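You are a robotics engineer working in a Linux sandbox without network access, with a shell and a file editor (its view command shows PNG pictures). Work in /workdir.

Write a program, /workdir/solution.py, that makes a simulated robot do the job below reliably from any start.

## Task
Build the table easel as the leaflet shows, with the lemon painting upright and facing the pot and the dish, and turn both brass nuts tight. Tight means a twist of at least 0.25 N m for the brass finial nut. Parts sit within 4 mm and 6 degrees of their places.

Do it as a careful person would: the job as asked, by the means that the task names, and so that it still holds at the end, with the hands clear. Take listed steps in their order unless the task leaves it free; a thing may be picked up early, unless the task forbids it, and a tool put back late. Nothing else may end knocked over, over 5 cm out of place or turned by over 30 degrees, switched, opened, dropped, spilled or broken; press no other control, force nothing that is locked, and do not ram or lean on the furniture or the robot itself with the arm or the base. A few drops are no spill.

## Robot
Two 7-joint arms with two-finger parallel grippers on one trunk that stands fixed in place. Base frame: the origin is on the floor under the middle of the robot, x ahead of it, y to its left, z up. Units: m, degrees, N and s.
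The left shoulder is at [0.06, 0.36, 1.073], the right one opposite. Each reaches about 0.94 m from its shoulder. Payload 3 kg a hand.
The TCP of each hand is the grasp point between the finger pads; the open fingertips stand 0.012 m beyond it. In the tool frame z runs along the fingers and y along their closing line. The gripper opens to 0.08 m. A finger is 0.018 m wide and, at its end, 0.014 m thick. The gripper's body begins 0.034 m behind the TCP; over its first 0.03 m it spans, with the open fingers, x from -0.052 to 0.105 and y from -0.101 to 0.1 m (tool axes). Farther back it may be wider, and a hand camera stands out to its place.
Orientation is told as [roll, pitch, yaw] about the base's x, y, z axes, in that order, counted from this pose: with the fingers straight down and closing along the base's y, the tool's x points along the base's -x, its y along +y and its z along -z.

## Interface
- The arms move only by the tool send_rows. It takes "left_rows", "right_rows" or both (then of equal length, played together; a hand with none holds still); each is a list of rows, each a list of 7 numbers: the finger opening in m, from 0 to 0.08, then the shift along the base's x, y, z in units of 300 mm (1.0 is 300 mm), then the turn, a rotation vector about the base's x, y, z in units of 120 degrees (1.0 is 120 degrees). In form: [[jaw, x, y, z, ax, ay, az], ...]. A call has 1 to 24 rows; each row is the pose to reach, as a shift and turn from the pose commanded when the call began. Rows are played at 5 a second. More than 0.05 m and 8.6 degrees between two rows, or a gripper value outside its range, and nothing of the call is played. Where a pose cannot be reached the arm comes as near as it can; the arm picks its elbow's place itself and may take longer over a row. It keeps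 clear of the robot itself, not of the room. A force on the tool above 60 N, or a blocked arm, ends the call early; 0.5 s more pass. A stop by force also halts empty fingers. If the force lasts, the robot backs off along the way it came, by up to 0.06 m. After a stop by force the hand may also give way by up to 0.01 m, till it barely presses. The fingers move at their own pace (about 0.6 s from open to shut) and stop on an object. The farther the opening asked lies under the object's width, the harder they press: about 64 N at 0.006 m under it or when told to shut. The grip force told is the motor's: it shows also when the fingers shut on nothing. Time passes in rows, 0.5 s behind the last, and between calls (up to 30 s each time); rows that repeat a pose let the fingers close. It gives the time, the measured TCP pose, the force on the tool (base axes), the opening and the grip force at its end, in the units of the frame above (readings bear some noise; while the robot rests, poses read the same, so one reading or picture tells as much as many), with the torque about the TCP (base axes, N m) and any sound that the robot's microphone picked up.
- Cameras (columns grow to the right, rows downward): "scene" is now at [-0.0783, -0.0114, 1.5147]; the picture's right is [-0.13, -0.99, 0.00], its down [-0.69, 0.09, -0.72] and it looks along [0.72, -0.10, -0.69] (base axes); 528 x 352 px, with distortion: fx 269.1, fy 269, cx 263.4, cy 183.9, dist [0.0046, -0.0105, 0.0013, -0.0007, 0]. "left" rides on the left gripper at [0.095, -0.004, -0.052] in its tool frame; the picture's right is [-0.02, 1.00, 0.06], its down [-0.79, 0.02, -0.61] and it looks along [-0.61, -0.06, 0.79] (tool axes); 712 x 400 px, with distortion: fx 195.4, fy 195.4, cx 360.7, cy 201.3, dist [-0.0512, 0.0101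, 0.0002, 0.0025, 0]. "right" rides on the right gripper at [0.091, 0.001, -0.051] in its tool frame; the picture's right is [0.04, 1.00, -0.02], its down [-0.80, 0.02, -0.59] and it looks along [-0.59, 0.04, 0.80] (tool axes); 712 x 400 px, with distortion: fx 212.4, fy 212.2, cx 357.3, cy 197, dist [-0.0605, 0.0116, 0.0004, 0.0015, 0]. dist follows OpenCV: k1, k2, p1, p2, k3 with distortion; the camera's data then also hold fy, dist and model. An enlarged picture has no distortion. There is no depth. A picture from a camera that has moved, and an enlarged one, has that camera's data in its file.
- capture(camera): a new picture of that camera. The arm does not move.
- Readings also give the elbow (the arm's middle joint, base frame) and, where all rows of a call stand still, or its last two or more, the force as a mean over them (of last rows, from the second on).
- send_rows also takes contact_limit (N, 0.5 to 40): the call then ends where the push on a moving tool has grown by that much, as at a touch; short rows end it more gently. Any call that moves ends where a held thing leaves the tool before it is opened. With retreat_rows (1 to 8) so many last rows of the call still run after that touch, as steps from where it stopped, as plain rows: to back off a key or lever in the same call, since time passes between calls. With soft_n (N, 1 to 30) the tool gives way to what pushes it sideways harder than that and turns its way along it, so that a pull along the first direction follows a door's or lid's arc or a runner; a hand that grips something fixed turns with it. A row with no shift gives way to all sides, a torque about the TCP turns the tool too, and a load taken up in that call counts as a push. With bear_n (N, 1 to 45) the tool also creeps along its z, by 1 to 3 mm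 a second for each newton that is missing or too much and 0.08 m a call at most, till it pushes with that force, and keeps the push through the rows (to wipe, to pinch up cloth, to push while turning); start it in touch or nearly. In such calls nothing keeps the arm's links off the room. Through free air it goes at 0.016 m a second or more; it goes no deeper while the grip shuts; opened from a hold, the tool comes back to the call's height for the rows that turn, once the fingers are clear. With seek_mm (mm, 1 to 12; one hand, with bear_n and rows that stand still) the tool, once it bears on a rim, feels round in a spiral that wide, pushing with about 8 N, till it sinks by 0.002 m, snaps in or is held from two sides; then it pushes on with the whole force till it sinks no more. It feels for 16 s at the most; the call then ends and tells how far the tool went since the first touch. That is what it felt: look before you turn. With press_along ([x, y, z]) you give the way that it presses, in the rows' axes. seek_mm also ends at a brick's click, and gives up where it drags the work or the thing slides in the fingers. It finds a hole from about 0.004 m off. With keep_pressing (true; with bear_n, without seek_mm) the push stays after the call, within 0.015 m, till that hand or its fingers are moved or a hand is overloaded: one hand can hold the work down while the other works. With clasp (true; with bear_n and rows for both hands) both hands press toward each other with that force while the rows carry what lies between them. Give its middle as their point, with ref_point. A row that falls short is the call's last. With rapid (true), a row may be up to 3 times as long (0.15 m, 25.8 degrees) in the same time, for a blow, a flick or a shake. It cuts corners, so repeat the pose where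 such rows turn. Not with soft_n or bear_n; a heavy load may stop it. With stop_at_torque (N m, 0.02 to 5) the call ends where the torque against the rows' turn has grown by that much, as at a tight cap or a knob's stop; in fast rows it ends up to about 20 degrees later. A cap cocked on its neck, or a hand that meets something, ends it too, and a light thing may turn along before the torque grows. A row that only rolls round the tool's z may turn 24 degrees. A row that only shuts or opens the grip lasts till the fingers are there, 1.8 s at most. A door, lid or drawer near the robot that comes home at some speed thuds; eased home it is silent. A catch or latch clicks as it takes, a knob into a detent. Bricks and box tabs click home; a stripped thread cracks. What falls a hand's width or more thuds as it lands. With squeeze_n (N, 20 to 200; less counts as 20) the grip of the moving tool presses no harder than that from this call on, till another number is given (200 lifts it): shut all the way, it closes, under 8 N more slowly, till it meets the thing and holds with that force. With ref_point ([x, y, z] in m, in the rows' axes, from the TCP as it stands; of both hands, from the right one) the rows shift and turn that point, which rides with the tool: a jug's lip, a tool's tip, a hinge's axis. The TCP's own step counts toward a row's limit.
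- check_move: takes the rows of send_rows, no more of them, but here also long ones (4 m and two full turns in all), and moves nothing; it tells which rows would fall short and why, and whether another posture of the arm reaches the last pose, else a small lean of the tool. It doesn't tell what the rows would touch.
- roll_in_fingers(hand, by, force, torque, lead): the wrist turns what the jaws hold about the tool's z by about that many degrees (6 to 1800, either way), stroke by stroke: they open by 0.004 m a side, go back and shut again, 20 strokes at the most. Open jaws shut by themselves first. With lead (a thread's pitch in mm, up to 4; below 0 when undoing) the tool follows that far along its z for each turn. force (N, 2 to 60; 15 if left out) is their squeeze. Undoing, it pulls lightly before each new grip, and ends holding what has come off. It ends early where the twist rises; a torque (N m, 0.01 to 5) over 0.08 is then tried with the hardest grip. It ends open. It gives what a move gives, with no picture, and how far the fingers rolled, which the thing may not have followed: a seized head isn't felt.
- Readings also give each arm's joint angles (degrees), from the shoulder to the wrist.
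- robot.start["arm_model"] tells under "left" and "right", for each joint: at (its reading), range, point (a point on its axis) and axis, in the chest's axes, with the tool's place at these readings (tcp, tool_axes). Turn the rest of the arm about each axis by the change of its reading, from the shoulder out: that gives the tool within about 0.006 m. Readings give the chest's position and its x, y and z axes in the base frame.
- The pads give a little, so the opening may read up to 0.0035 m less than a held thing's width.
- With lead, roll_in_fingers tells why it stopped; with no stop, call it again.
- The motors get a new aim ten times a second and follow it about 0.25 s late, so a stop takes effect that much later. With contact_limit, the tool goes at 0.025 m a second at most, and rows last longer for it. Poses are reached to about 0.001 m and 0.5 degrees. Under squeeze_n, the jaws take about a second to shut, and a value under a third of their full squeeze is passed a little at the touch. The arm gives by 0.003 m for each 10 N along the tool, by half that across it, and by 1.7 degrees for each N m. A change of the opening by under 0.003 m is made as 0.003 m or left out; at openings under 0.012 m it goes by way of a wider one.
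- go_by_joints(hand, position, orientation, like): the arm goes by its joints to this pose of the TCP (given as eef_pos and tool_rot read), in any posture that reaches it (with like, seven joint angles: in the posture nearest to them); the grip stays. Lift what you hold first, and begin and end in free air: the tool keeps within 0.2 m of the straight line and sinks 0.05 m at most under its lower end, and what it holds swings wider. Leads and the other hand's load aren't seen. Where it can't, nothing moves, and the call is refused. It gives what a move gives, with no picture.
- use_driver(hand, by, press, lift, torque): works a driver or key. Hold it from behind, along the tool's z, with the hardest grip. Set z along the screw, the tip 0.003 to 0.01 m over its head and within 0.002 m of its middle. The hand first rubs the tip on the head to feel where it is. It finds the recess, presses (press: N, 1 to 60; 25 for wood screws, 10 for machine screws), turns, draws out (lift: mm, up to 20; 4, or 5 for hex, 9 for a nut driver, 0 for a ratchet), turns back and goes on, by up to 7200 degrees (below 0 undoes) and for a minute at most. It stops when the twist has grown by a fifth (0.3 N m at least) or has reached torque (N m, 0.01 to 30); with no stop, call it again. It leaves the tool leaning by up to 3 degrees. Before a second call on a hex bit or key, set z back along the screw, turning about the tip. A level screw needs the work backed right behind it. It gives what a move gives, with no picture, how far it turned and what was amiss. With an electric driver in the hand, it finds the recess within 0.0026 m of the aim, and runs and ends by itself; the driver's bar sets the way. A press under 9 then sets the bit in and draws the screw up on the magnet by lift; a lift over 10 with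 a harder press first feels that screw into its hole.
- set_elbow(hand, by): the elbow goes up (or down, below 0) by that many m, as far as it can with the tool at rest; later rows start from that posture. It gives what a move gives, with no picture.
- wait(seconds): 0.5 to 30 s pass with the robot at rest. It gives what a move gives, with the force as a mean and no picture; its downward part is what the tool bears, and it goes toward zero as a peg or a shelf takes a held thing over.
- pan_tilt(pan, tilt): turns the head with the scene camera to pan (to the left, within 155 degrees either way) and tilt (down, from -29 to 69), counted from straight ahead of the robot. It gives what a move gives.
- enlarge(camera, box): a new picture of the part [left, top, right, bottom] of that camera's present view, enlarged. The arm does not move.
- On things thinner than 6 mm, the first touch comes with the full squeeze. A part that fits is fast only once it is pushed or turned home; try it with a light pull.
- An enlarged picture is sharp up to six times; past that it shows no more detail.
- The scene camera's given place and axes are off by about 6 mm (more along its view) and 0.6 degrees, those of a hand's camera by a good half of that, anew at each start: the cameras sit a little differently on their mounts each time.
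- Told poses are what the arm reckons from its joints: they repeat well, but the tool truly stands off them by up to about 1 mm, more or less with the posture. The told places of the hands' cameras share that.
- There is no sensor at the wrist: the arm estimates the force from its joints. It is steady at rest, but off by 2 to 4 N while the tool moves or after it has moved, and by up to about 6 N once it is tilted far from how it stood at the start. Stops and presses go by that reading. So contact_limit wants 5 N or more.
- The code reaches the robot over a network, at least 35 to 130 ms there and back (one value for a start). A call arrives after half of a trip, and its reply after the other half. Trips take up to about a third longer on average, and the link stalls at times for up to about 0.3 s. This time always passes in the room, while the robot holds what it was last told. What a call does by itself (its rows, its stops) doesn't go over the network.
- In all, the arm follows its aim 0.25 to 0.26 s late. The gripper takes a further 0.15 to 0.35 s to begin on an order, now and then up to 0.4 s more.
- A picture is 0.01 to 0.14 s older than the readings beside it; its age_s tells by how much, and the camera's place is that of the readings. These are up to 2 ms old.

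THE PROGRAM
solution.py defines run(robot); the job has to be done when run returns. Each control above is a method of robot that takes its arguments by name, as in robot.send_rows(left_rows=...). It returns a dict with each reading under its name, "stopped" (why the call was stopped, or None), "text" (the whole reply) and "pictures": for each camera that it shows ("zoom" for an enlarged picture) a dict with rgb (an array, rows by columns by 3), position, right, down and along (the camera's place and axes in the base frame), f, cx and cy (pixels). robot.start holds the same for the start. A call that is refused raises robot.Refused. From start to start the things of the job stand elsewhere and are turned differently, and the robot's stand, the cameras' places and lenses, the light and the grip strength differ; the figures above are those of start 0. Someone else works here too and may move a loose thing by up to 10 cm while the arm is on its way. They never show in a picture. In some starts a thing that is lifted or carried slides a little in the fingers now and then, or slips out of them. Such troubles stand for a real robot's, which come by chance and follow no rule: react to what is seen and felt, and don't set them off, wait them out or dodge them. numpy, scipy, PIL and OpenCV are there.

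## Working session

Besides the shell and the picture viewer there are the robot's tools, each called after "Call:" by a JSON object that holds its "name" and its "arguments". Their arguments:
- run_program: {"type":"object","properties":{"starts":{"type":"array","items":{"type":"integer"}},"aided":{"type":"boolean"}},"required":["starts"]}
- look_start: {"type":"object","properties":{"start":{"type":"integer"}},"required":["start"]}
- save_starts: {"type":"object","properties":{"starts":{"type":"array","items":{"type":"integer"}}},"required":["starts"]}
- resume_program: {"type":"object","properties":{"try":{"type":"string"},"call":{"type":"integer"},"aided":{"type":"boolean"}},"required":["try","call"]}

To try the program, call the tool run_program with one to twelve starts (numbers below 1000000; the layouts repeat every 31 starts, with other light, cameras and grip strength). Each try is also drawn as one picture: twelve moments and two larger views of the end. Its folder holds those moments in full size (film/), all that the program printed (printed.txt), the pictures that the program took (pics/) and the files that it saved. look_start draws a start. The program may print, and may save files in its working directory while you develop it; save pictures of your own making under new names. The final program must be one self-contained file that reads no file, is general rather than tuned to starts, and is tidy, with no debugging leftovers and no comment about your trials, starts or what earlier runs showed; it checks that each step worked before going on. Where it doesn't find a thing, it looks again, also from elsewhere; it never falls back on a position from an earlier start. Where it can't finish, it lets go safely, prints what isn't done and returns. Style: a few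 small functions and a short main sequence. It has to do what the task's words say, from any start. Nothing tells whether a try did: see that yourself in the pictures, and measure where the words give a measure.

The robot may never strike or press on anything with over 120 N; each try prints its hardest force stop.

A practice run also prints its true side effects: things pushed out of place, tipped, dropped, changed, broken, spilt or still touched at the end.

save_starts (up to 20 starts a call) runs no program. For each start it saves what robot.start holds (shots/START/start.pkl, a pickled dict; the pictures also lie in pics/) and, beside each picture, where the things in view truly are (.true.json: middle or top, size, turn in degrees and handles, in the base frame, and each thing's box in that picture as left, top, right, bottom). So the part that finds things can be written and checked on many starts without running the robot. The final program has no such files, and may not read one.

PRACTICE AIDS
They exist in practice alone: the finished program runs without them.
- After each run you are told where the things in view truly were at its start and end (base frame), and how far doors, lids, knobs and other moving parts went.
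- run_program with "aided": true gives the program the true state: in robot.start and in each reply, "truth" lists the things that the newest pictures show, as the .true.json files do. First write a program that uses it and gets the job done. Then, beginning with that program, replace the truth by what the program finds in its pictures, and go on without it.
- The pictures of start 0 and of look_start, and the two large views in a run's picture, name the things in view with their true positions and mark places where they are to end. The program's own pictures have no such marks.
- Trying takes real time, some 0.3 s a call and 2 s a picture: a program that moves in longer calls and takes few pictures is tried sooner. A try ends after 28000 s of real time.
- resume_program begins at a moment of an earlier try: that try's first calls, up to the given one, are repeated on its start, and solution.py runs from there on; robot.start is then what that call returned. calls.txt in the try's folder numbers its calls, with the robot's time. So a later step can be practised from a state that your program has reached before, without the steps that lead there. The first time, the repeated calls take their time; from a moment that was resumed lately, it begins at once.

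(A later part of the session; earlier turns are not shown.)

```bash
cd /workdir; wc -l src/* dev/*.py; cat src/j_joint.py
```

```text
    86 src/a_geom.py
    72 src/b_shape.py
    51 src/c_parts.py
   240 src/d_fit.py
    85 src/e_find.py
   147 src/f_hand.py
   103 src/g_plan.py
   195 src/h_bench.py
   163 src/i_handle.py
   261 src/j_joint.py
    52 src/k_main.py
    35 dev/base0.py
    67 dev/base1.py
    18 dev/c1.py
    35 dev/c2.py
    12 dev/c3.py
    16 dev/c4.py
    26 dev/c5.py
    12 dev/c6.py
    40 dev/c7.py
    27 dev/c8.py
    23 dev/c9.py
    18 dev/dbg.py
    75 dev/dry.py
    36 dev/e1.py
    27 dev/e2.py
    36 dev/e3.py
    28 dev/e4.py
    17 dev/e5.py
    30 dev/e6.py
    21 dev/e7.py
    12 dev/e8.py
     4 dev/ed.py
   108 dev/hook.py
    19 dev/lay.py
    20 dev/lib.py
    13 dev/mk.py
    29 dev/p1.py
    16 dev/p2.py
    21 dev/r1.py
    23 dev/rm.py
    40 dev/s1.py
    12 dev/s2.py
    17 dev/s3.py
     7 dev/s4.py
    17 dev/sheet.py
    15 dev/stats0.py
    12 dev/truth.py
    10 dev/xlib.py
  2449 total
# ---------------------------------------------------------------- joining parts

ENDS = [(-SPAN, 0, 0), (SPAN, 0, 0)]
# For each kind: its mate, its place on the mate as it enters, its way in and how deep (mm),
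# where it waits before that, and the spots on it that the cameras watch.
JOINTS = {
    'upright': ('base', (SPAN, ROW, 0), -Z, 21, (0, 0, 20), [(0, 0, 0), (0, 0, 130)]),
    'brace': ('base', (SPAN, SLOT, 10), -Z, 10, (0, 7, 15), [(0, 0, 0)]),
    'peg': ('upright', (0, -34.5, PEG_LEVEL), Y, 26.5, (0, -12, -14), [(0, 26, 0)]),
    'ledge': ('upright', (0, 0, POST), -Z, 118, (0, 0, 38), ENDS),
    'painting': ('ledge', (0, 0, 16), -Z, 6, (0, 0, 135), [(-50, 0, 0), (50, 0, 0)]),
    'clamp': ('upright', (0, 0, POST), -Z, 20, (0, 0, 38), ENDS),
    'rail': ('upright', (0, 0, 218), -Z, 23, (0, 0, 15), ENDS),
    'nut': ('upright', (0, 0, 218), -Z, 10, (0, 0, 12), [(0, 0, 0)]),
    'dish': ('base', (*RECESS['dish'], 0), -Z, 5, (0, 0, 15), [(0, 0, 0)]),
    'pot': ('base', (*RECESS['pot'], 0), -Z, 5, (0, 0, 20), [(0, 0, 10)]),
}
FIRST_GO = {'peg': 11, 'ledge': 30, 'nut': 1}    # how deep the hand that brings these takes them
BRINK = -2.5                                     # the depth at which a part is lined up
DITHER = np.array([(0, 0), (0, 0.6), (0, -0.6), (0, 0), (0.6, 0), (-0.6, 0), (0.7, 0.7), (-0.7, -0.7), (0.7, -0.7), (-0.7, 0.7)])
MATE_TURNS = {'base': [0, 0, 0.5], 'upright': [0.4, 0.4, 1], 'ledge': [1, 0.3, 0.5]}


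class Joint:
    """The place of one part on the easel, reckoned from the parts that take it."""

    def __init__(self, bench, kind, side):
        mate, place, self.way, self.depth, self.wait, self.spots = JOINTS[kind]
        self.kind, self.scale, self.first_go = kind, bench.scale, FIRST_GO.get(kind, self.depth)
        self.place = np.multiply(place, [side or 1, 1, 1])
        self.mates = [bench.the('base')] if mate == 'base' else [
            body for (its_kind, its_side), body in sorted(bench.fitted.items()) if its_kind == mate and side in (0, its_side)]

    def pose(self, depth=0.0, offset=(0, 0, 0)):
        points = [mate.point(*self.place) for mate in self.mates]
        along = points[1] - points[0] if len(points) > 1 else self.mates[0].pose[:3, 0]
        mouth = upright_at(np.mean(points, 0), np.degrees(np.arctan2(along[1], along[0])))
        return mouth @ shift(*(self.way * depth + offset) * self.scale)

    def depth_of(self, part):
        return at(inv(self.pose()) @ part.pose) @ self.way / self.scale

    def site(self, obstacles):
        inside = self.pose(self.first_go)
        return Site(inside, obstacles, way=self.pose(0, self.wait) @ inv(inside))

    def suits(self, grip):
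        """A nut is held from straight above, and the ledge so that its right end stays free."""
        if self.kind == 'ledge':
            return grip[0, 0] < 0 and at(grip, -0.08 * Z)[0] < 0.005
        return self.kind != 'nut' or grip[2, 2] < -0.999


def fetch(bench, joint):
    """Lift a part in a grip in which it can be set in; where there is none, stand it elsewhere first."""
    parts = sorted((body for body in bench.loose() if body.kind == joint.kind), key=lambda body: body.point()[0])
    if not parts:
        raise Trouble(f'no {joint.kind} is to be seen')
    if joint.kind == 'upright' and not all(easy_hold(bench, part, bench.besides(*parts, *bench.easel()), 47) for part in parts):
        pull_rack(bench)
    parts = [part for part in parts if easy_hold(bench, part, bench.besides(part))] or parts[:1]
    if not easy_hold(bench, parts[0], bench.besides(parts[0])):
        make_room(bench, parts[0])
    hands = bench.hands[:1] if joint.kind == 'ledge' else bench.hands
    grips, seat = grips_of(parts[0], joint.suits), joint.site(bench.besides(*parts))
    for _ in range(2):
        for part in parts:
            hold = best_hold(hands, part, grips, seat, site_of(bench, part))
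            if hold:
                lift(bench, part, hold)
                return hold.hand
        put_aside(bench, parts[0], at(joint.pose()), next_hold=lambda site: best_hold(hands, parts[0], grips, seat, site))
    raise Trouble(f'no grip on the {joint.kind} serves')


def post_observer(bench, hand, joint, deepest):
    """Bring the free hand's camera to where it sees the joint from another side than the working hand's."""
    free, mouth = bench.other(hand), joint.pose(min(deepest, max(joint.depth_of(hand.part), 0)))
    spots = at(mouth, np.multiply(joint.spots, joint.scale))
    probes = np.vstack([spots + 0.012 * axis for axis in (X, -X, Y, -Y, Z)])
    arm = [body for tool in (hand.pose, mouth @ hand.grip, joint.pose(deepest) @ hand.grip, mouth @ hand.grip @ BACK)
           for body in hand.bodies(tool)]
    blinds = arm[4:8] + bench.besides(hand.part, bench.the('base'), *joint.mates)
    own = unit(hand.pose[:3, 1] * [1, 1, 0])
    options = []
    for heading, pitch, distance in itertools.product(range(-150, 151, 15), (22, 32, 45), (0.26, 0.32, 0.39)):
        towards = turn(Z * heading)
        eye = spots.mean(0) - at(towards @ turn(Y * pitch), X * distance)
        hidden = np.any([body.hides(eye, probes, 0) for body in blinds], axis=0).mean()
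        for lean in (10, 25):
            pose = tool_pose(eye, heading, at(towards, -Y * lean)) @ shift(*-at(free.camera.offset))
            cost = 5 * hidden - 2 * (towards[:3, 0] @ own) ** 2 + 4 * distance + pitch / 60 + 0.4 * free.strain(pose)
            options.append((cost, pose))
    for cost, pose in sorted(options, key=lambda option: option[0]):
        bodies = free.bodies(pose, 0.08)
        if (np.isfinite(cost) and free.wrist(pose)[0][0] > 0.2 and clear(bodies, arm, 0.05)
                and clear(bodies, bench.things, 0.025) and route(free, pose, bench.things, hand.bodies())):
            free.jaw = 0.08
            return bench.travel(free, pose)
    return bench.travel(free, free.home)


def sight(bench, part, joint, slack=1.0):
    """Measure a part and its mates from both hands."""
    for mate in joint.mates:
        mate.doubt([2, 2, 0.6 * slack], MATE_TURNS[mate.kind])
    spots = np.multiply(joint.spots, joint.scale)
    ends = np.stack([at(part.pose, spots), at(joint.pose(max(joint.depth_of(part), 0)), spots)], 1)
    measure(bench, [part, *joint.mates], [bench.look(hand.camera, both, 0.045) for hand in bench.hands for both in ends])


def line_up(hand, joint, offset):
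    """Bring the held part right before its place, correcting the arm until it gets there."""
    target, tips = joint.pose(BRINK, offset), np.multiply(joint.spots, [1, 1, 0]) * joint.scale
    run_up = joint.pose(2 * BRINK) @ inv(joint.pose(BRINK))
    for _ in range(5):
        error = step_to(hand.part.pose, target) * [1, 1, 1, 1, 1, ALIKE[joint.kind] is not ROUND]
        across = np.cross(at(target, tips) - at(hand.part.pose, tips), target[:3, :3] @ joint.way)
        if np.linalg.norm(across, axis=1).max() < 0.3 * MM and np.abs(error[3:]).max() < 0.6:
            return
        goal = moved(hand.aim, error, hand.part.point())
        hand.follow(between(hand.aim, run_up @ goal, 8, 3) + between(run_up @ goal, goal, 2, 2))


def advance(hand, joint, depth, newtons):
    """Take the part along its way to this depth, or till it bears; tell how deep it is."""
    for _ in range(4):
        rest = depth - joint.depth_of(hand.part)
        if rest < 1 or hand.feel(joint.pose(rest) @ inv(joint.pose()) @ hand.aim, newtons):
            break
    if apart(hand.aim, hand.pose, 2, 1) > 1:
        hand.play([hand.pose] * 2)
    return joint.depth_of(hand.part)


def lend_hand(bench, hand, part, grips, poses):
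    """The free hand takes hold of a part of the easel, as far as it can be from the working hand in these poses."""
    free, arm = bench.other(hand), [body for pose in poses for body in hand.bodies(pose)]
    site = Site(part.pose, bench.besides(part), way=np.eye(4))

    def cost(grip):
        tool = part.pose @ grip
        if not site.allows(free, tool, width_of(part, grip), 6 * MM):
            return np.inf
        gap = min(min(a.clearance(b), b.clearance(a)) for a in free.bodies(tool, 0.07) for b in arm)
        return free.strain(tool) - 200 * min(gap, 0.035)

    grip = min(grips, key=cost)
    if not cost(grip) < 3:
        raise Trouble(f'the {free.name} hand cannot hold the {part.kind}')
    free.jaw = widest_jaw(bench, free, part.pose @ grip, part)
    bench.travel(free, part.pose @ grip @ BACK)
    if free.feel(part.pose @ grip):
        raise Trouble(f'the fingers met something on their way to the {part.kind}')
    free.shut_on(part, width_of(part, grip))
    return free


def hold_down(bench, hand, joint):
    """The free hand presses the upright that is to take a peg down on to the table."""
    upright = joint.mates[0]
    free = lend_hand(bench, hand, upright, grips_of(upright)[0], [joint.pose(joint.first_go) @ hand.grip, pusher(joint, joint.depth)])
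    free.play([free.aim] * 5, bear_n=40, keep_pressing=True, press_along=[0, 0, -1])
    upright.ride_on(None)


def set_in(bench, hand, joint):
    """Bring the held part to its place and slide it in, feeling for the opening if it meets the rim."""
    part = hand.part
    bench.travel(hand, joint.pose(0, joint.wait) @ hand.grip)
    post_observer(bench, hand, joint, joint.first_go)
    measure(bench, [held(hand)], [bench.look(each.camera, part.corners(), 0.025) for each in bench.hands])
    hand.move(joint.pose(0, joint.wait) @ hand.grip)
    beyond = 5 if joint.first_go == joint.depth or joint.kind == 'nut' else 0
    for count, offset in enumerate(DITHER @ np.array([X, np.cross(X, joint.way)])):
        if count % 3 == 0:
            hand.move(joint.pose(0, np.minimum(joint.wait, 38)) @ hand.grip, 8)
            sight(bench, held(hand, 0.6), joint)
        if joint.kind == 'peg' and count == 0:
            hold_down(bench, hand, joint)
            sight(bench, held(hand, 0.05), joint)
        line_up(hand, joint, offset)
        if advance(hand, joint, joint.first_go + beyond, 25 if joint.kind == 'peg' else 7 + count) > joint.first_go - 2.5:
            return
        hand.move(joint.pose(2 * BRINK - joint.depth_of(part)) @ inv(joint.pose()) @ hand.aim, 4)
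    hand.move(joint.pose(0, joint.wait) @ hand.grip, 8)
    raise Trouble(f'the {joint.kind} does not go in')


def pusher(joint, depth):
    """The pose in which the shut fingertips touch the end of a peg that is this deep in its hole."""
    return joint.pose(depth - 22) @ turn(Z * 90) @ turn(Y * -35) @ DOWN @ shift(0.008, 0, -0.01)


def push_home(bench, hand, joint):
    """Let go of a peg that has entered its hole, and push it in with the shut fingertips."""
    peg = hand.part
    let_go(bench, hand)
    hand.open(0)
    start = joint.depth_of(peg) - 7
    hand.move(pusher(joint, start) @ BACK)
    hand.move(pusher(joint, start), 8)
    hand.part, peg.carrier, peg.offset = peg, hand, inv(pusher(joint, 0)) @ joint.pose()
    advance(hand, joint, joint.depth + 3, 35)
    hand.move(pusher(joint, start), 4)
    hand.open(0)
    hand.move(hand.aim @ BACK)
    let_go(bench, bench.other(hand))


def hand_down(bench, hand, joint):
    """The other hand takes the ledge by its end, outside the uprights, and lowers it on to the pegs."""
    ledge = hand.part
    grip = shift(*np.multiply([94, 0, 13], ledge.scale)) @ turn(Z * 180) @ turn(Y * -48) @ DOWN
    other = lend_hand(bench, hand, ledge, [grip], [hand.pose])
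    let_go(bench, hand)
    post_observer(bench, other, joint, joint.depth)
    for newtons in (7, 12):
        if advance(other, joint, joint.depth + 5, newtons) > joint.depth - 3:
            break
    let_go(bench, other)


def screw_tight(bench, hand, joint):
    """Run a nut down its stud, and tighten it."""
    nut = hand.part
    for _ in range(4):
        reply = hand.robot.roll_in_fingers(hand=hand.name, by=1800, force=15, torque=0.35, lead=1.25)
        hand.note(reply)
        if 'twist' in reply['text']:
            break
    nut.pose = joint.pose(joint.depth)
    let_go(bench, hand)


def square_up(bench):
    """Put the models of the fitted parts in their places on the base."""
    for step, part in bench.fitted.items():
        joint = Joint(bench, *step)
        part.ride_on(bench.the('base'))
        part.pose = joint.pose(joint.depth)


def fit(bench, kind, side):
    """Fetch a part, join it to the easel, and see that it sits in its place."""
    joint = Joint(bench, kind, side)
    hand = fetch(bench, joint)
    part = hand.part
    set_in(bench, hand, joint)
    if kind in FIRST_GO:
        {'peg': push_home, 'ledge': hand_down, 'nut': screw_tight}[kind](bench, hand, joint)
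    else:
        let_go(bench, hand)
    part.pose = joint.pose(joint.depth)
    sight(bench, part.doubt(2, 1), joint)
    if apart(part.pose, joint.pose(joint.depth), 3, 5) > 1:
        raise Trouble(f'the {kind} does not sit in its place')
    bench.fitted[kind, side] = part
    square_up(bench)
```

```bash
cd /workdir; cat src/k_main.py; cat dev/mk.py dev/hook.py
```

```text
# ---------------------------------------------------------------- the job

FRAME = [('upright', -1), ('upright', 1), ('brace', -1), ('brace', 1)]
MOUNT = [('peg', -1), ('peg', 1), ('ledge', 0), ('painting', 0), ('clamp', 0), ('rail', 0), ('nut', -1), ('nut', 1)]
WARE = [('dish', 0), ('pot', 0)]
TURNED = upright_at([0.62, -0.04, 0.765], -135)    # the base with its back in reach of the right hand
FACING = upright_at([0.64, -0.02, 0.765], -103)    # the base facing the robot, in reach of both hands


def brace_strain(hand, stance):
    """How hard it is for the hand to lean in from behind the base, as the braces need it."""
    behind = turn(Z * 270) @ turn(Y * -25) @ DOWN @ BACK
    return max(hand.strain(stance @ shift(side * SPAN * MM, 0.075, 0.02) @ behind) for side in (-1, 1))


def free_hands(bench):
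    """After a mishap: stand what is held on the table, and draw back."""
    for hand in bench.hands:
        if hand.part and hand.width > 0.003 and hand.part.kind != 'base':
            model = bench.on_table(hand.part.kind)
            radius = np.linalg.norm(model.corners()[:, :2], axis=1).max()
            bench.travel(bench.other(hand), bench.other(hand).home)
            spot = free_spots(bench, at(hand.home), radius, bench.besides(hand.part))[0]
            set_down(bench, hand, upright_at([*spot[:2], 0], yaw_of(hand.part.pose)) @ model.pose)
        elif apart(hand.aim, hand.home, 1, 1) > 1:
            hand.open(hand.width + 0.008)
            hand.move(hand.aim @ BACK, 8)


def attempt(bench, step, *details):
    for _ in range(3):
        try:
            if step is not survey:
                review(bench)
            return step(bench, *details)
        except Trouble as trouble:
            reason = trouble
            free_hands(bench)
    raise reason


def run(robot):
    bench = Bench(robot)
    try:
        attempt(bench, survey)
        stances = (TURNED, partial(brace_strain, bench.hands[1])), (FACING,), (bench.the('base').pose,)
        for stance, steps in zip(stances, (FRAME, MOUNT, WARE)):
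            attempt(bench, slide_base, *stance)
            for kind, side in steps:
                attempt(bench, fit, kind, side)
    except Trouble as trouble:
        print(f'Stopped: {trouble}. Not fitted:', ', '.join(step[0] for step in FRAME + MOUNT + WARE if step not in bench.fitted))
# mk.py [stop] [run k] : build solution.py with the harness
import sys,glob,pickle,base64,zlib
s=''.join(open(f).read().rstrip('\n')+'\n\n\n' for f in sorted(glob.glob('/workdir/src/[a-z]_*.py')))
a=sys.argv[1:]
if a[:1]==['final']: s=s.rstrip('\n')+'\n'
else:
    s+=open('/workdir/dev/hook.py').read()
    if a: s+=f'STOP={a[0]}\n'
    if len(a)>2:
        L=lambda k:pickle.load(open(f'/workdir/runs/{a[1]}/state{k:02d}.pkl','rb')); k=int(a[2])
        s+=f'RESUME={base64.b64encode(zlib.compress(pickle.dumps((k,L(2),L(k)))))!r}\n'; print('call',L(k)['n'])
    if len(a)>3: s+=open(a[3]).read()
compile(s,'s','exec'); open('/workdir/solution.py','w').write(s)
# ---- dev harness
import pickle,time,sys,base64,traceback,zlib
np.set_printoptions(precision=1,suppress=True,linewidth=200)
LOG=open('log.txt','w',buffering=1)
ARM=open('arm.pkl','wb')
class S: n=0; t=0; last={}; truth={}; k=0; pic=0; bench=None; t0=time.time()
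def log(*a): print(f'{S.n:4d} {S.t:5.0f}',*a,file=LOG)
NAME={'base':'easel base','upright':'easel upright','brace':'easel brace','peg':'ledge peg','ledge':'easel ledge','painting':'lemon painting','clamp':'dark clamp bar','rail':'easel head rail','pot':'blue water pot','dish':'white paint dish','nut':'brass finial nut'}
K6=np.array([1e3,1e3,1e3,1,1,1])
def extra(o): return [l for l in o['text'].split('\n') if l.strip() and not l.startswith(('left_','right_','time','chest','head','stops so','left joints','right joints','taken')) and 'times; it has' not in l]
class Proxy:
    def __init__(s,r): s.r=r; s.start=r.start; s.Refused=r.Refused
    def __getattr__(s,n):
        f=getattr(s.r,n)
        def g(**k):
            o=f(**k); S.n+=1; S.t=o.get('time',S.t); S.last={**s.r.start,**S.last,**o}
            N={}
            if n=='send_rows': pickle.dump((S.n,{k:v for k,v in o.items() if k.startswith(('left','right'))}),ARM); ARM.flush()
            for t in o.get('truth') or []: N.setdefault(t['name'],[]).append(t)
            if n in('enlarge','capture'): S.truth.update(N)
            if n not in('enlarge','capture','pan_tilt') and extra(o): log('   >',n,' | '.join(extra(o))[:400])
            return o
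        return g
def draw(view,bodies,others=()):
    im=np.clip(view.rgb[:,:,::-1],0,255).astype(np.uint8).copy()
    for j,b in enumerate(bodies):
        for p in b.outline(view,[*bodies,*others])[1]: cv2.circle(im,tuple(np.rint(p*8).astype(int)),6,[(0,255,0),(255,0,255),(255,255,0),(0,0,255)][j%4],-1,cv2.LINE_AA,3)
    return im if view.camera.name=='scene' else im[::-1,::-1]
def vs_truth(b):
    T=S.truth.get(NAME.get(b.kind))
    if not T: return ''
    t=min(T,key=lambda t:np.linalg.norm(b.middle()-t['centre'])); return f"T{(b.middle()-t['centre'])*1e3}t{t.get('tilt')}"
def state(B):
    T=B.things
    return dict(things=[(b.kind,b.pose,b.scale,T.index(b.carrier) if b.carrier in T else None) for b in T],fitted={k:T.index(b) for k,b in B.fitted.items()},missing=list(B.missing),level=B.level,scale=B.scale,mounts=[c.mount for c in (B.head,B.hands[0].camera,B.hands[1].camera)],n=S.n)
def restore(B,s):
    B.things=[Body(k,p,sc) for k,p,sc,_ in s['things']]
    for b,t in zip(B.things,s['things']):
        if t[3] is not None: b.ride_on(B.things[t[3]])
    B.fitted={k:B.things[i] for k,i in s['fitted'].items()}; B.missing=s['missing']; B.level=s['level']; B.scale=s['scale']
    for c,m in zip((B.head,B.hands[0].camera,B.hands[1].camera),s['mounts']): c.mount=m
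def wrapf(name,owner=None):
    def deco(w):
        f=getattr(owner,name) if owner else globals()[name]
        g=lambda *a,**k:w(f,*a,**k); g.__name__=name
        setattr(owner,name,g) if owner else globals().__setitem__(name,g)
    return deco
@wrapf('zoom',Camera)
def _(f,*a):
    v=f(*a); v.n=S.n; return v
@wrapf('measure')
def _(f,B,bodies,views,*a,**k):
    before=[b.pose for b in bodies]
    pickle.dump(dict(things=[(b.kind,b.pose,b.scale) for b in B.things if b not in bodies],bodies=[(b.kind,b.pose,b.scale,b.pivot,b.spread) for b in bodies],views=[(v.n,v.camera.name,v.camera.mount,[(b.kind,b.pose) for b in v.blinds]) for v in views]),open(f'm{S.n:04d}.pkl','wb'))
    try: return f(B,bodies,views,*a,**k)
    finally:
        log('  meas',*[f'| {b.kind[:3]} {step_to(p,b.pose)*K6} a'+','.join(f'{agreement(b,[v],B.things)*100:.0f}' for v in views)+vs_truth(b) for b,p in zip(bodies,before)])
        ims=[cv2.resize(draw(v,bodies,B.things),(712,400)) for v in views]; ims+=[ims[0]*0]*(len(ims)%2)*(len(ims)>1)
        cv2.imwrite(f'm{S.n:04d}.jpg',np.vstack([np.hstack(ims[i:i+2]) for i in range(0,len(ims),2)]),[1,85])
@wrapf('feel',Hand)
def _(f,h,goal,*a,**k):
    r=f(h,goal,*a,**k); log('  feel',h.name,r,'short',step_to(h.pose,goal)[:3]*1e3,'F',S.last[h.name+'_ft_force']); return r
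@wrapf('shut_on',Hand)
def _(f,h,part,w):
    try: return f(h,part,w)
    finally: log(' grip',h.name,part.kind,f'{h.width*1e3:.1f}/{w*1e3:.1f}',part.local(at(h.pose)),coordinates(h,h.pose)[3:],S.last[h.name+'_grasp_force'])
@wrapf('advance')
def _(f,h,j,d,*a):
    e=step_to(np.eye(4),inv(j.pose())@h.part.pose)*K6; r=f(h,j,d,*a); log(' advance',j.kind,'from',e,'to',d,f'got {r:.1f}'); return r
@wrapf('line_up')
def _(f,h,j,o):
    E=[]; fo=h.follow
    def follow(*a,**k): fo(*a,**k); E.append((step_to(np.eye(4),inv(j.pose(BRINK,o))@h.part.pose)*K6)[[0,2 if j.kind=='peg' else 1,5]])
    h.follow=follow
    try: f(h,j,o)
    finally: del h.follow; log('  line',*E)
@wrapf('review')
def _(f,B):
    n=S.n; old=list(B.things); f(B)
    if S.n-n>5: log(' review took',S.n-n,'new',[(b.kind,b.point()*1e3,round(tilt_of(b.pose))) for b in B.things if b not in old],'missing',B.missing)
for _n in ('put_aside','make_room','pull_rack','free_hands'):
    @wrapf(_n)
    def _(f,B,*a,**k): log(' '+f.__name__,*[x.kind for x in a[:1]]); return f(B,*a,**k)
RESUME=None
@wrapf('attempt')
def _(f,B,step,*a):
    S.k+=1; S.bench=B
    if RESUME:
        k,s1,sk=pickle.loads(zlib.decompress(base64.b64decode(RESUME)))
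        if S.k==1: restore(B,s1); pickle.dump(s1,open('state02.pkl','wb')); S.n+=sk['n']
        if S.k<k: return
        if S.k==k: restore(B,sk)
    if S.k>STOP: raise SystemExit
    pickle.dump(state(B),open(f'state{S.k:02d}.pkl','wb'))
    log(f'== {S.k}',step.__name__,*[x for x in a if isinstance(x,(str,int))],f'real {time.time()-S.t0:.0f} cpu {time.process_time():.0f}')
    r=f(B,step,*a)
    if step.__name__=='survey': log(' scale',B.scale*1e3,'level',B.level,B.missing,*[f'{b.kind[:3]}{vs_truth(b)}' for b in B.things])
    if step.__name__=='fit': log(' DONE',a,step_to(np.eye(4),inv(B.the('base').pose)@B.fitted[a].pose)/np.r_[[B.scale]*3,1,1,1])
    return r
def _init(s,m): Exception.__init__(s,m); log('!! TROUBLE',m,[f.name for f in traceback.extract_stack() if f.name not in('_','<lambda>','_init')][-4:])
Trouble.__init__=_init
STOP=99
@wrapf('run')
def _(f,robot):
    try: f(Proxy(robot))
    except SystemExit: pass
    except Exception: log('!! CRASH',traceback.format_exc()); raise
    log('END',f'real {time.time()-S.t0:.0f} cpu {time.process_time():.0f}')
```

```bash
cd /workdir; cat src/a_geom.py src/b_shape.py src/c_parts.py src/f_hand.py src/g_plan.py
```

```text
"""Build the table easel of the leaflet with a two-armed robot.

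Every part is found by fitting a model of its edges to the cameras' pictures, measured
again in the fingers just before it is set in, and looked at once more after it is let go.
Lengths are in m and angles in degrees; only the part models are drawn in mm.
"""
import itertools
from collections import namedtuple
from functools import cached_property, partial

import cv2
import numpy as np
from scipy.spatial.transform import Rotation

MM = 0.001
X, Y, Z = np.eye(3)


# ---------------------------------------------------------------- poses (4 x 4 matrices)

def unit(v):
    return v / np.maximum(np.linalg.norm(v, axis=-1, keepdims=True), 1e-12)


def wrap(angle):
    return (angle + 180) % 360 - 180


def shift(x=0.0, y=0.0, z=0.0):
    pose = np.eye(4)
    pose[:3, 3] = x, y, z
    return pose


def turn(vector):
    pose = np.eye(4)
    pose[:3, :3] = cv2.Rodrigues(np.radians(np.asarray(vector, float)))[0]
    return pose


def turn_of(pose):
    return Rotation.from_matrix(pose[:3, :3]).as_rotvec(degrees=True)


def inv(pose):
    return np.linalg.inv(pose)


def at(pose, points=(0.0, 0.0, 0.0)):
    return np.asarray(points) @ pose[:3, :3].T + pose[:3, 3]


def yaw_of(pose):
    return np.degrees(np.arctan2(pose[1, 0], pose[0, 0]))


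def tilt_of(pose):
    return np.degrees(np.arccos(np.clip(pose[2, 2], -1, 1)))


def upright_at(point, yaw):
    return shift(*point) @ turn(Z * yaw)


def moved(pose, step, pivot=None):
    """The pose shifted by step[:3] and turned by step[3:] about the pivot, in base axes."""
    pivot = at(pose) if pivot is None else pivot
    return shift(*(pivot + step[:3])) @ turn(step[3:]) @ shift(*-pivot) @ pose


def step_to(start, goal):
    return np.r_[at(goal) - at(start), turn_of(goal @ inv(start))]


def apart(a, b, mm, degrees):
    """How many times this distance or this angle two poses differ by."""
    step = step_to(a, b)
    return max(np.linalg.norm(step[:3]) / (mm * MM), np.linalg.norm(step[3:]) / degrees)


def between(start, goal, mm, degrees):
    """The straight way to the goal, in steps of at most this size."""
    count = int(apart(start, goal, mm, degrees)) + 1
    return [moved(start, step_to(start, goal) * (i + 1) / count) for i in range(count)]


# ---------------------------------------------------------------- part models

def rect(width, depth, x=0.0, y=0.0):
    return np.array([[1, -1], [1, 1], [-1, 1], [-1, -1]]) * [width / 2, depth / 2] + [x, y]


def disc(diameter, x=0.0, y=0.0, sides=None):
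    angle = np.linspace(0, 2 * np.pi, sides or (40 if diameter > 12 else 20), endpoint=False)
    return np.c_[np.cos(angle), np.sin(angle)] * diameter / 2 + [x, y]


class Shape:
    """Convex solids, and points on their edges with the normals of the faces that meet there."""
    ACROSS = {'z': np.array([X, Y, Z]), 'x': np.array([Y, Z, X]), 'y': np.array([Z, X, Y])}

    def __init__(self):
        self.edges = np.zeros((0, 14))
        self.solids = []
        self.corners = np.zeros((0, 3))

    @cached_property
    def middle(self):
        return (self.corners.min(0) + self.corners.max(0)) / 2

    @cached_property
    def radius(self):
        return np.linalg.norm(self.corners - self.middle, axis=1).max()

    @cached_property
    def wire(self):
        return np.vstack([self.corners, self.edges[::2, :3]])

    def edge(self, a, b, normal1, normal2, bevel=0.0, smooth=False):
        length = np.linalg.norm(b - a)
        count = 1 if length < 4.5 else int(np.clip(length / 2, 3, 40))
        points = a + np.outer((np.arange(count) + 1) / (count + 1), b - a)
        rest = np.r_[unit(b - a), normal1, normal2, bevel, smooth]
        self.edges = np.vstack([self.edges, np.c_[points, np.tile(rest, (count, 1))]])

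    def solid(self, outline, low, high, axis='z', bevel=0.0, rims=(True, True)):
        """Add a convex, anticlockwise outline drawn out along an axis."""
        frame = self.ACROSS[axis]
        foot, top = (np.c_[outline, np.full(len(outline), h)] @ frame for h in (low, high))
        sides = unit(np.cross(foot - np.roll(foot, 1, axis=0), frame[2]))
        normals, offsets = np.vstack([sides, -frame[2], frame[2]]), np.r_[(sides * foot).sum(1), -low, high]
        self.edges = self.edges[(self.edges[:, :3] @ normals.T - offsets).max(1) > 0.01]
        for i, side in enumerate(sides):
            self.edge(foot[i - 1], top[i - 1], sides[i - 1], side, bevel, len(outline) > 8)
            for wanted, ring, normal in zip(rims, (foot, top), (-frame[2], frame[2])):
                if wanted:
                    self.edge(ring[i - 1], ring[i], side, normal, bevel)
        self.solids.append((normals, offsets))
        self.corners = np.vstack([self.corners, foot, top])
        return self

    def holes(self, outlines, level, axis='z', facing=1):
        """Add the mouths of holes in a face."""
        frame = self.ACROSS[axis]
        for outline in outlines:
            ring = np.c_[outline, np.full(len(outline), level)] @ frame
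            for i in range(len(ring)):
                self.edge(ring[i - 1], ring[i], facing * frame[2], facing * frame[2])
        return self

    def known_by(self, *lines):
        """Keep only these level lines as edges."""
        self.edges = self.edges[:0]
        for a, b in lines:
            self.edge(a, b, Z, Z)
        return self


SPAN = 75          # from the middle of the base to each upright
ROW = 25           # the uprights' row on the base
POST = 195         # an upright without its stud
PEG_LEVEL = 73     # the cross hole above an upright's foot
SLOT = 60.9        # the middle of a brace's slot on the base
WEB = 17           # the wood between the base's two recesses, as the fingers meet it
RECESS = {'pot': (-34, -59), 'dish': (30, -59)}
BRACE_OUTLINE = np.array([[-27.5, 0], [27.5, 0], [27.5, 10], [-13.5, 40], [-27.5, 40]])


def pair(outline, spacing=SPAN):
    return [outline + [side * spacing, 0] for side in (-1, 1)]


def bar(length, width, height, holes):
    return Shape().solid(rect(length, width), 0, height).holes(holes, height)


SHAPES = {
    'base': Shape().solid(rect(210, 190), -26, 0).holes(
        pair(rect(16.6, 16.6, 0, ROW)) + pair(rect(12.6, 38.7, 0, SLOT))
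        + [disc(43.2, *RECESS['pot']), disc(53.2, *RECESS['dish'])], 0),
    'upright': Shape().solid(rect(16, 16), 0, POST, bevel=0.8).solid(disc(6), POST, 217, rims=(False, False))
    .holes([disc(8.1, PEG_LEVEL)], 8, 'y').holes([disc(8.1, PEG_LEVEL)], -8, 'y', -1),
    'brace': Shape().solid(BRACE_OUTLINE, -6, 6, 'x', 0.8).solid(rect(12, 38), -10, 0, rims=(True, False)),
    'peg': Shape().solid(rect(20, 22, 0, -11), -4, 4, bevel=0.6).solid(disc(7.6), 0, 26.5, 'y', rims=(False, False)),
    'ledge': bar(200, 44, 16, pair(rect(17.4, 17.4)) + [rect(125.3, 8.8)]),
    'clamp': bar(190, 30, 15, pair(rect(17.4, 17.4))),
    'rail': bar(184, 24, 13, pair(disc(7.2))),
    'painting': bar(123, 8, 88, []),
    'nut': Shape().solid(disc(23.6), 0, 13).holes([disc(6.3)], 13),
    'pot': Shape().solid(disc(42), 0, 40).holes([disc(36)], 40),
    'dish': Shape().solid(disc(52), 0, 18).holes([disc(46)], 18),
    'rack': bar(100, 116, 30, []),
    'stand': bar(80, 50, 20, []),
    'leaflet': Shape().solid([[-15, 0], [190, 0], [140, 290]], -245, 245, 'x').known_by((-210 * X, 210 * X)),
    'table': Shape().solid(rect(650, 1200, 325, 600), -25, 0).solid(rect(800, 300, -390, 1115), 0, 1000)
    .known_by((0 * X, 400 * X), (0 * Y, 400 * Y)),
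    'finger': Shape().solid(rect(18, 14.5, 0, 7.25), -7, 12)
    .solid([[9, -34], [26, -34], [26, -18], [14.5, 0], [3, -7]], -9, 9, 'x'),
    'gripper': Shape().solid([[-34, -21], [-34, 21], [-90, 33], [-157, 33], [-157, -33], [-90, -33]], -105, 105, 'y')
    .solid(rect(35, 34, -37.5), -81, -43).solid([[-46, 98], [-68, 113], [-85, 88], [-61, 73]], -22, 22, 'y')
    .solid([[-68, 83], [-80, 88], [-106, 30], [-94, 26]], -12, 12, 'y').solid(disc(106, sides=8), -262, -108),
    'forearm': Shape().solid(rect(110, 145, 0, 22), -55, 300),
}
ROUND, SQUARE = range(0, 360, 30), range(0, 360, 90)
# The turns that leave a thing as it was.
ALIKE = {**dict.fromkeys(SHAPES, (0,)), **dict.fromkeys(('nut', 'pot', 'dish'), ROUND),
         **dict.fromkeys(('upright', 'ledge', 'clamp', 'rail', 'rack', 'stand'), (0, 180))}


# ---------------------------------------------------------------- the robot

DOWN = np.diag([-1.0, 1.0, -1.0, 1.0])
UPPER_ARM, FOREARM = 0.3266, 0.3928
STRETCH = 0.706    # from the shoulder to the wrist, at most
TWIST = 158        # of the last joint, either way from the middle of its range
OVERBEND = 13      # of the wrist, past straight
FLANGE = 0.207     # from the TCP back to the wrist's height
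TIP = 0.012        # of the fingers, beyond the TCP
ARM_GAP = 0.025    # kept between the two arms


class Trouble(Exception):
    """A step did not work."""


def tool_pose(point, heading=0.0, lean=(0.0, 0.0, 0.0)):
    """Fingers down and turned to the heading, then leant by a level rotation vector."""
    return shift(*point) @ turn(lean) @ turn(Z * heading) @ DOWN


class Camera:
    """A camera on the head or on a hand, and how it truly sits on its mount."""

    def __init__(self, robot, name, carrier=lambda: np.eye(4)):
        self.robot, self.name, self.carrier, self.mount = robot, name, carrier, np.eye(4)
        self.lens = robot.capture(camera=name)['pictures'][name]
        self.offset = inv(carrier()) @ View(self.lens, self).told

    def zoom(self, points, margin, blinds):
        """An enlarged picture round these points."""
        local = at(inv(self.carrier() @ self.offset @ self.mount), np.atleast_2d(points))
        depth = np.maximum(local[:, 2:], 0.03)
        flat = np.clip(np.vstack([(local[:, :2] + sign * margin) / depth for sign in (-1, 1)]), -1.6, 1.6)
        square = (flat ** 2).sum(1, keepdims=True)
        k1, k2 = self.lens['dist'][:2]
        pixels = flat * (1 + k1 * square + k2 * square ** 2) * self.lens['f'] + [self.lens['cx'], self.lens['cy']]
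        size = np.array(self.lens['rgb'].shape[1::-1]) - 1
        low, high = np.clip(pixels.min(0), 0, size), np.clip(pixels.max(0), 0, size)
        half = size / 2 * np.clip(((high - low) / size).max(), 1 / 6, 1)
        middle = np.clip((low + high) / 2, half, size - half)
        reply = self.robot.enlarge(camera=self.name, box=np.r_[middle - half, middle + half].tolist())
        return View(reply['pictures']['zoom'], self, blinds)


class Hand:
    """One arm with its gripper and camera, and the part that it holds."""

    def __init__(self, robot, name):
        self.robot, self.name = robot, name
        self.side = 1 if name == 'left' else -1
        self.shoulder = np.array([0.06, 0.36 * self.side, 1.073])
        self.home = tool_pose([0.54, 0.33 * self.side, 1.18])
        self.jaw, self.part = 0.08, None
        self.note(robot.start)
        self.camera = Camera(robot, name, lambda: self.pose)

    @property
    def grip(self):
        return inv(self.part.offset)

    def wrist(self, poses):
        """For poses of the tool: the wrist's place, and the last joint's turn from the middle of its range."""
        across, along = poses[..., :3, 0], poses[..., :3, 2]
        flange = poses[..., :3, 3] - FLANGE * along
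        back = unit(np.cross(np.cross(along, self.shoulder - 0.25 * Z - flange), along))
        twist = np.degrees(np.arctan2((np.cross(across, back) * along).sum(-1), (across * back).sum(-1)))
        return flange + 0.088 * back, wrap(self.side * twist + 45)

    def elbow(self, wrist):
        reach = wrist - self.shoulder
        length = np.linalg.norm(reach, axis=-1, keepdims=True)
        along = (UPPER_ARM ** 2 - FOREARM ** 2 + length ** 2) / (2 * length)
        rise = np.sqrt(np.maximum(UPPER_ARM ** 2 - along ** 2, 0))
        return self.shoulder + along * unit(reach) + rise * unit(Z - unit(reach) * unit(reach)[..., 2:])

    def strain(self, poses):
        """How awkward poses are for the arm; infinite where it can't reach them or its elbow nears the wall."""
        wrist, twist = self.wrist(poses)
        elbow = self.elbow(wrist)
        tucked_in = elbow[..., 1] < 0.368 + 0.25 * np.maximum(elbow[..., 0] - 0.12, 0)
        to_flange = unit(poses[..., :3, 3] - FLANGE * poses[..., :3, 2] - wrist)
        bend = np.degrees(np.arcsin((unit(wrist - elbow) * to_flange).sum(-1).clip(-1, 1)))
        spare = np.min([(STRETCH - np.linalg.norm(wrist - self.shoulder, axis=-1)) / 0.04,
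                        (TWIST - abs(twist)) / 40, (bend + OVERBEND) / 25], axis=0)
        lean = np.degrees(np.arccos(np.clip(-poses[..., 2, 2], -1, 1)))
        strain = (lean / 30) ** 2 + 2 * (1 - spare).clip(0) ** 2 + abs(twist - 30) / 400
        return np.where((spare > 0) & (lean < 67) & tucked_in, strain, np.inf)

    def bodies(self, pose=None, width=None):
        """Fingers, gripper and forearm, as they stand or as they would."""
        pose, width = self.pose if pose is None else pose, self.width if width is None else width
        wrist, _ = self.wrist(pose)
        along = unit(self.elbow(wrist) - wrist)
        inward = self.side * unit(np.cross(wrist - at(pose), pose[:3, 2]))
        forearm = shift(*wrist)
        forearm[:3, 0] = unit(np.cross(inward, along))
        forearm[:3, 1:3] = np.c_[np.cross(along, forearm[:3, 0]), along]
        fingers = [Body('finger', pose @ turn(Z * angle) @ shift(0, width / 2), MM) for angle in (0, 180)]
        return [*fingers, Body('gripper', pose, MM), Body('forearm', forearm, MM)]

    def note(self, reply, aim=None):
        """Take in a reply; tell what kept the arm from its aim, if anything did."""
        roll, pitch, yaw = reply[self.name + '_tool_rot']
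        self.pose = shift(*reply[self.name + '_eef_pos']) @ turn(Z * yaw) @ turn(Y * pitch) @ turn(X * roll) @ DOWN
        self.width, amiss = reply[self.name + '_width'], reply.get('stopped')
        if aim is not None and ('as far as' in reply['text'] or apart(self.pose, aim, 8, 4) > 1):
            amiss = amiss or 'the arm fell short'
        self.aim = self.pose if amiss or aim is None else aim
        return amiss

    def play(self, poses, **options):
        for first in range(0, len(poses), 24):
            batch = poses[first:first + 24]
            rows = [[self.jaw, *step_to(self.aim, pose) / np.repeat([0.3, 120], 3)] for pose in batch]
            reply = self.robot.send_rows(**{self.name + '_rows': np.array(rows).tolist()}, **options)
            amiss = self.note(reply, None if 'bear_n' in options else batch[-1])
            if amiss:
                return amiss
        return None

    def follow(self, poses, **options):
        amiss = self.play(poses, **options)
        if amiss:
            raise Trouble(f'{self.name} hand: {amiss}')

    def move(self, goal, mm=15, **options):
        self.follow(between(self.aim, goal, mm, 6), **options)

    def feel(self, goal, newtons=7):
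        """Go gently toward the pose; tell if something was touched on the way."""
        return bool(self.play(between(self.aim, goal, 2, 2), contact_limit=newtons))

    def open(self, jaw):
        if self.part and self.part.carrier is self:
            self.part.ride_on(None)
        self.jaw, self.part = float(np.clip(jaw, 0, 0.08)), None
        self.play([self.aim] * 3)

    def shut_on(self, part, width):
        self.open(0)
        if not -4 * MM < self.width - width < 2 * MM:
            raise Trouble(f'the fingers missed the {part.kind}')
        self.part = part
        part.ride_on(self)


# ---------------------------------------------------------------- planning

BAR_GRIPS = (0, 180), [(x, 0, z) for x in (0, 15, -15, 30, -30, 45, -45) for z in (14.3, 17.3)]
# For each kind: the tool's headings on it and the places of the TCP, best first.
GRIPS = {
    'base': ((90, 270), [(-4.5, -59, 9)]),
    'upright': (SQUARE, [(0, 0, 186), (0, 0, 165)]),
    'brace': (SQUARE, [(0, 13, 17.3), (0, 8, 18), (0, 18, 17), (0, 0, 24), (0, -12, 33)]),
    'peg': (SQUARE, [(0, y, z) for y in (-15, 2) for z in (10, 11.8, 12.4, 13)]),
    'ledge': BAR_GRIPS, 'clamp': BAR_GRIPS, 'rail': BAR_GRIPS,
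    'painting': ((0, 180), [(x, 0, 85) for x in (0, 15, -15)]),
    'nut': (ROUND, [(0, 0, 14.3), (0, 0, 17.3)]),
    'pot': (ROUND, [(0, 0, 34)]),
    'dish': (ROUND, [(0, 0, 20), (0, 0, 23)]),
}
BACK = shift(0, 0, -0.045)    # where the hand pauses before and after a grip, in its own frame
LIFT = shift(0, 0, 0.04)
HAIR = 0.6 * MM
Hold = namedtuple('Hold', 'cost hand grip pose')


def grips_of(part, suits=lambda grip: True):
    """Poses of the tool in the part's frame, and how little each is liked."""
    headings, places = GRIPS[part.kind]
    options = [(shift(*np.multiply(place, part.scale)) @ turn(Z * heading) @ turn(Y * lean) @ DOWN, 0.1 * rank)
               for rank, place in enumerate(places) for heading in headings for lean in range(-65, 66, 5)]
    options = [(grip, dislike) for grip, dislike in options
               if suits(grip) and abs(at(inv(grip), part.shape.middle * part.scale)[1]) < 5 * MM
               and not Body('gripper', part.pose @ grip, MM).nears(part, HAIR)]
    return tuple(map(np.array, zip(*options)))


def width_of(part, grip):
    return (WEB if part.kind == 'base' else np.ptp(part.shape.corners @ grip[:3, 1])) * part.scale


class Site:
    """The poses that a part may have at one place, its way out of there, and what stands around."""

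    def __init__(self, pose, obstacles, turns=(0,), way=LIFT):
        self.poses = np.array([pose @ turn(Z * angle) for angle in turns])
        self.obstacles = sorted(obstacles, key=lambda body: np.linalg.norm(body.middle() - at(pose)))
        self.way, self.known = way, {}

    def allows(self, hand, tool, width, room):
        key = hand, round(width, 3), room, (tool.round(4) + 0).tobytes()
            poses = np.array([tool, tool @ BACK, self.way @ tool])
            self.known[key] = np.isfinite(hand.strain(poses)).all() and all(
                clear(arm[:2], self.obstacles, HAIR) and clear(arm[2:], self.obstacles, room + HAIR)
                for arm in (hand.bodies(pose, width + 2 * room) for pose in poses))


def best_hold(hands, part, grips, first, second):
    """The easiest hand and grip that suit both sites, with the part's pose at the second; or None."""
    grips, dislike = grips
    costs = np.array([[dislike + tight + hand.strain(first.poses[0] @ grips) + hand.strain(second.poses[:, None] @ grips)
                       for hand in hands] for tight in (0, 1.5)])
    order = np.argsort(costs, axis=None)[:np.isfinite(costs).sum()]
    for tight, index, variant, number in zip(*np.unravel_index(order, costs.shape)):
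        hand, grip, pose = hands[index], grips[number], second.poses[variant]
        sizes = width_of(part, grip), 2 * MM if tight else 6 * MM
        if first.allows(hand, first.poses[0] @ grip, *sizes) and second.allows(hand, pose @ grip, *sizes):
            return Hold(costs[tight, index, variant, number], hand, grip, pose)
    return None


def coordinates(hand, pose):
    """Place, heading and lean of the tool, with the heading counted the way that the wrist can turn."""
    lean = unit(np.cross(Z, -pose[:3, 2])) * tilt_of(pose @ DOWN)
    outward = at(pose) - hand.shoulder
    middle = np.degrees(np.arctan2(outward[1], outward[0])) - 45 * hand.side
    return np.r_[at(pose), middle + wrap(yaw_of(turn(-lean) @ pose @ DOWN) - middle), lean]


def stretch(start, end, mm):
    change = end - start
    count = int(max(np.linalg.norm(change[:3]) / (mm * MM), (abs(change[3]) + np.linalg.norm(change[4:])) / 8)) + 2
    return [tool_pose(stop[:3], stop[3], stop[4:]) for stop in np.linspace(start, end, count)]


def route(hand, goal, obstacles, other_arm):
    """Poses that take the hand and its load up, across and down to the goal, clear of everything; or None."""
    def free(poses, gap):
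        return np.isfinite(hand.strain(np.array(poses))).all() and all(
            clear(bodies, obstacles, gap) and clear(bodies, other_arm, gap + ARM_GAP) for bodies in map(loaded, poses))

    def loaded(pose):
        load = [hand.part.copy(pose @ inv(hand.grip))] if hand.part else []
        return hand.bodies(pose, max(hand.width, hand.jaw)) + load

    ends = np.array([coordinates(hand, hand.aim), coordinates(hand, goal)])
    for rise, pull in sorted(itertools.product(np.arange(0, 0.5, 0.04), (0, 0.1, 0.3, 0.6)), key=np.array([3, 1]).dot):
        vias = ends.copy()
        vias[:, :2] += pull * ([0.54, 0.24 * hand.side] - ends[:, :2])
        vias[:, 2] = np.maximum(ends[:, 2], ends[:, 2].min() + rise)
        up, across, down = stretch(ends[0], vias[0], 25), stretch(*vias, 40), stretch(vias[1], ends[1], 25)
        if free(across, 0.018) and free(up[1:], 0) and free(down, 0):
            return up[1:] + across + down
    return None
```

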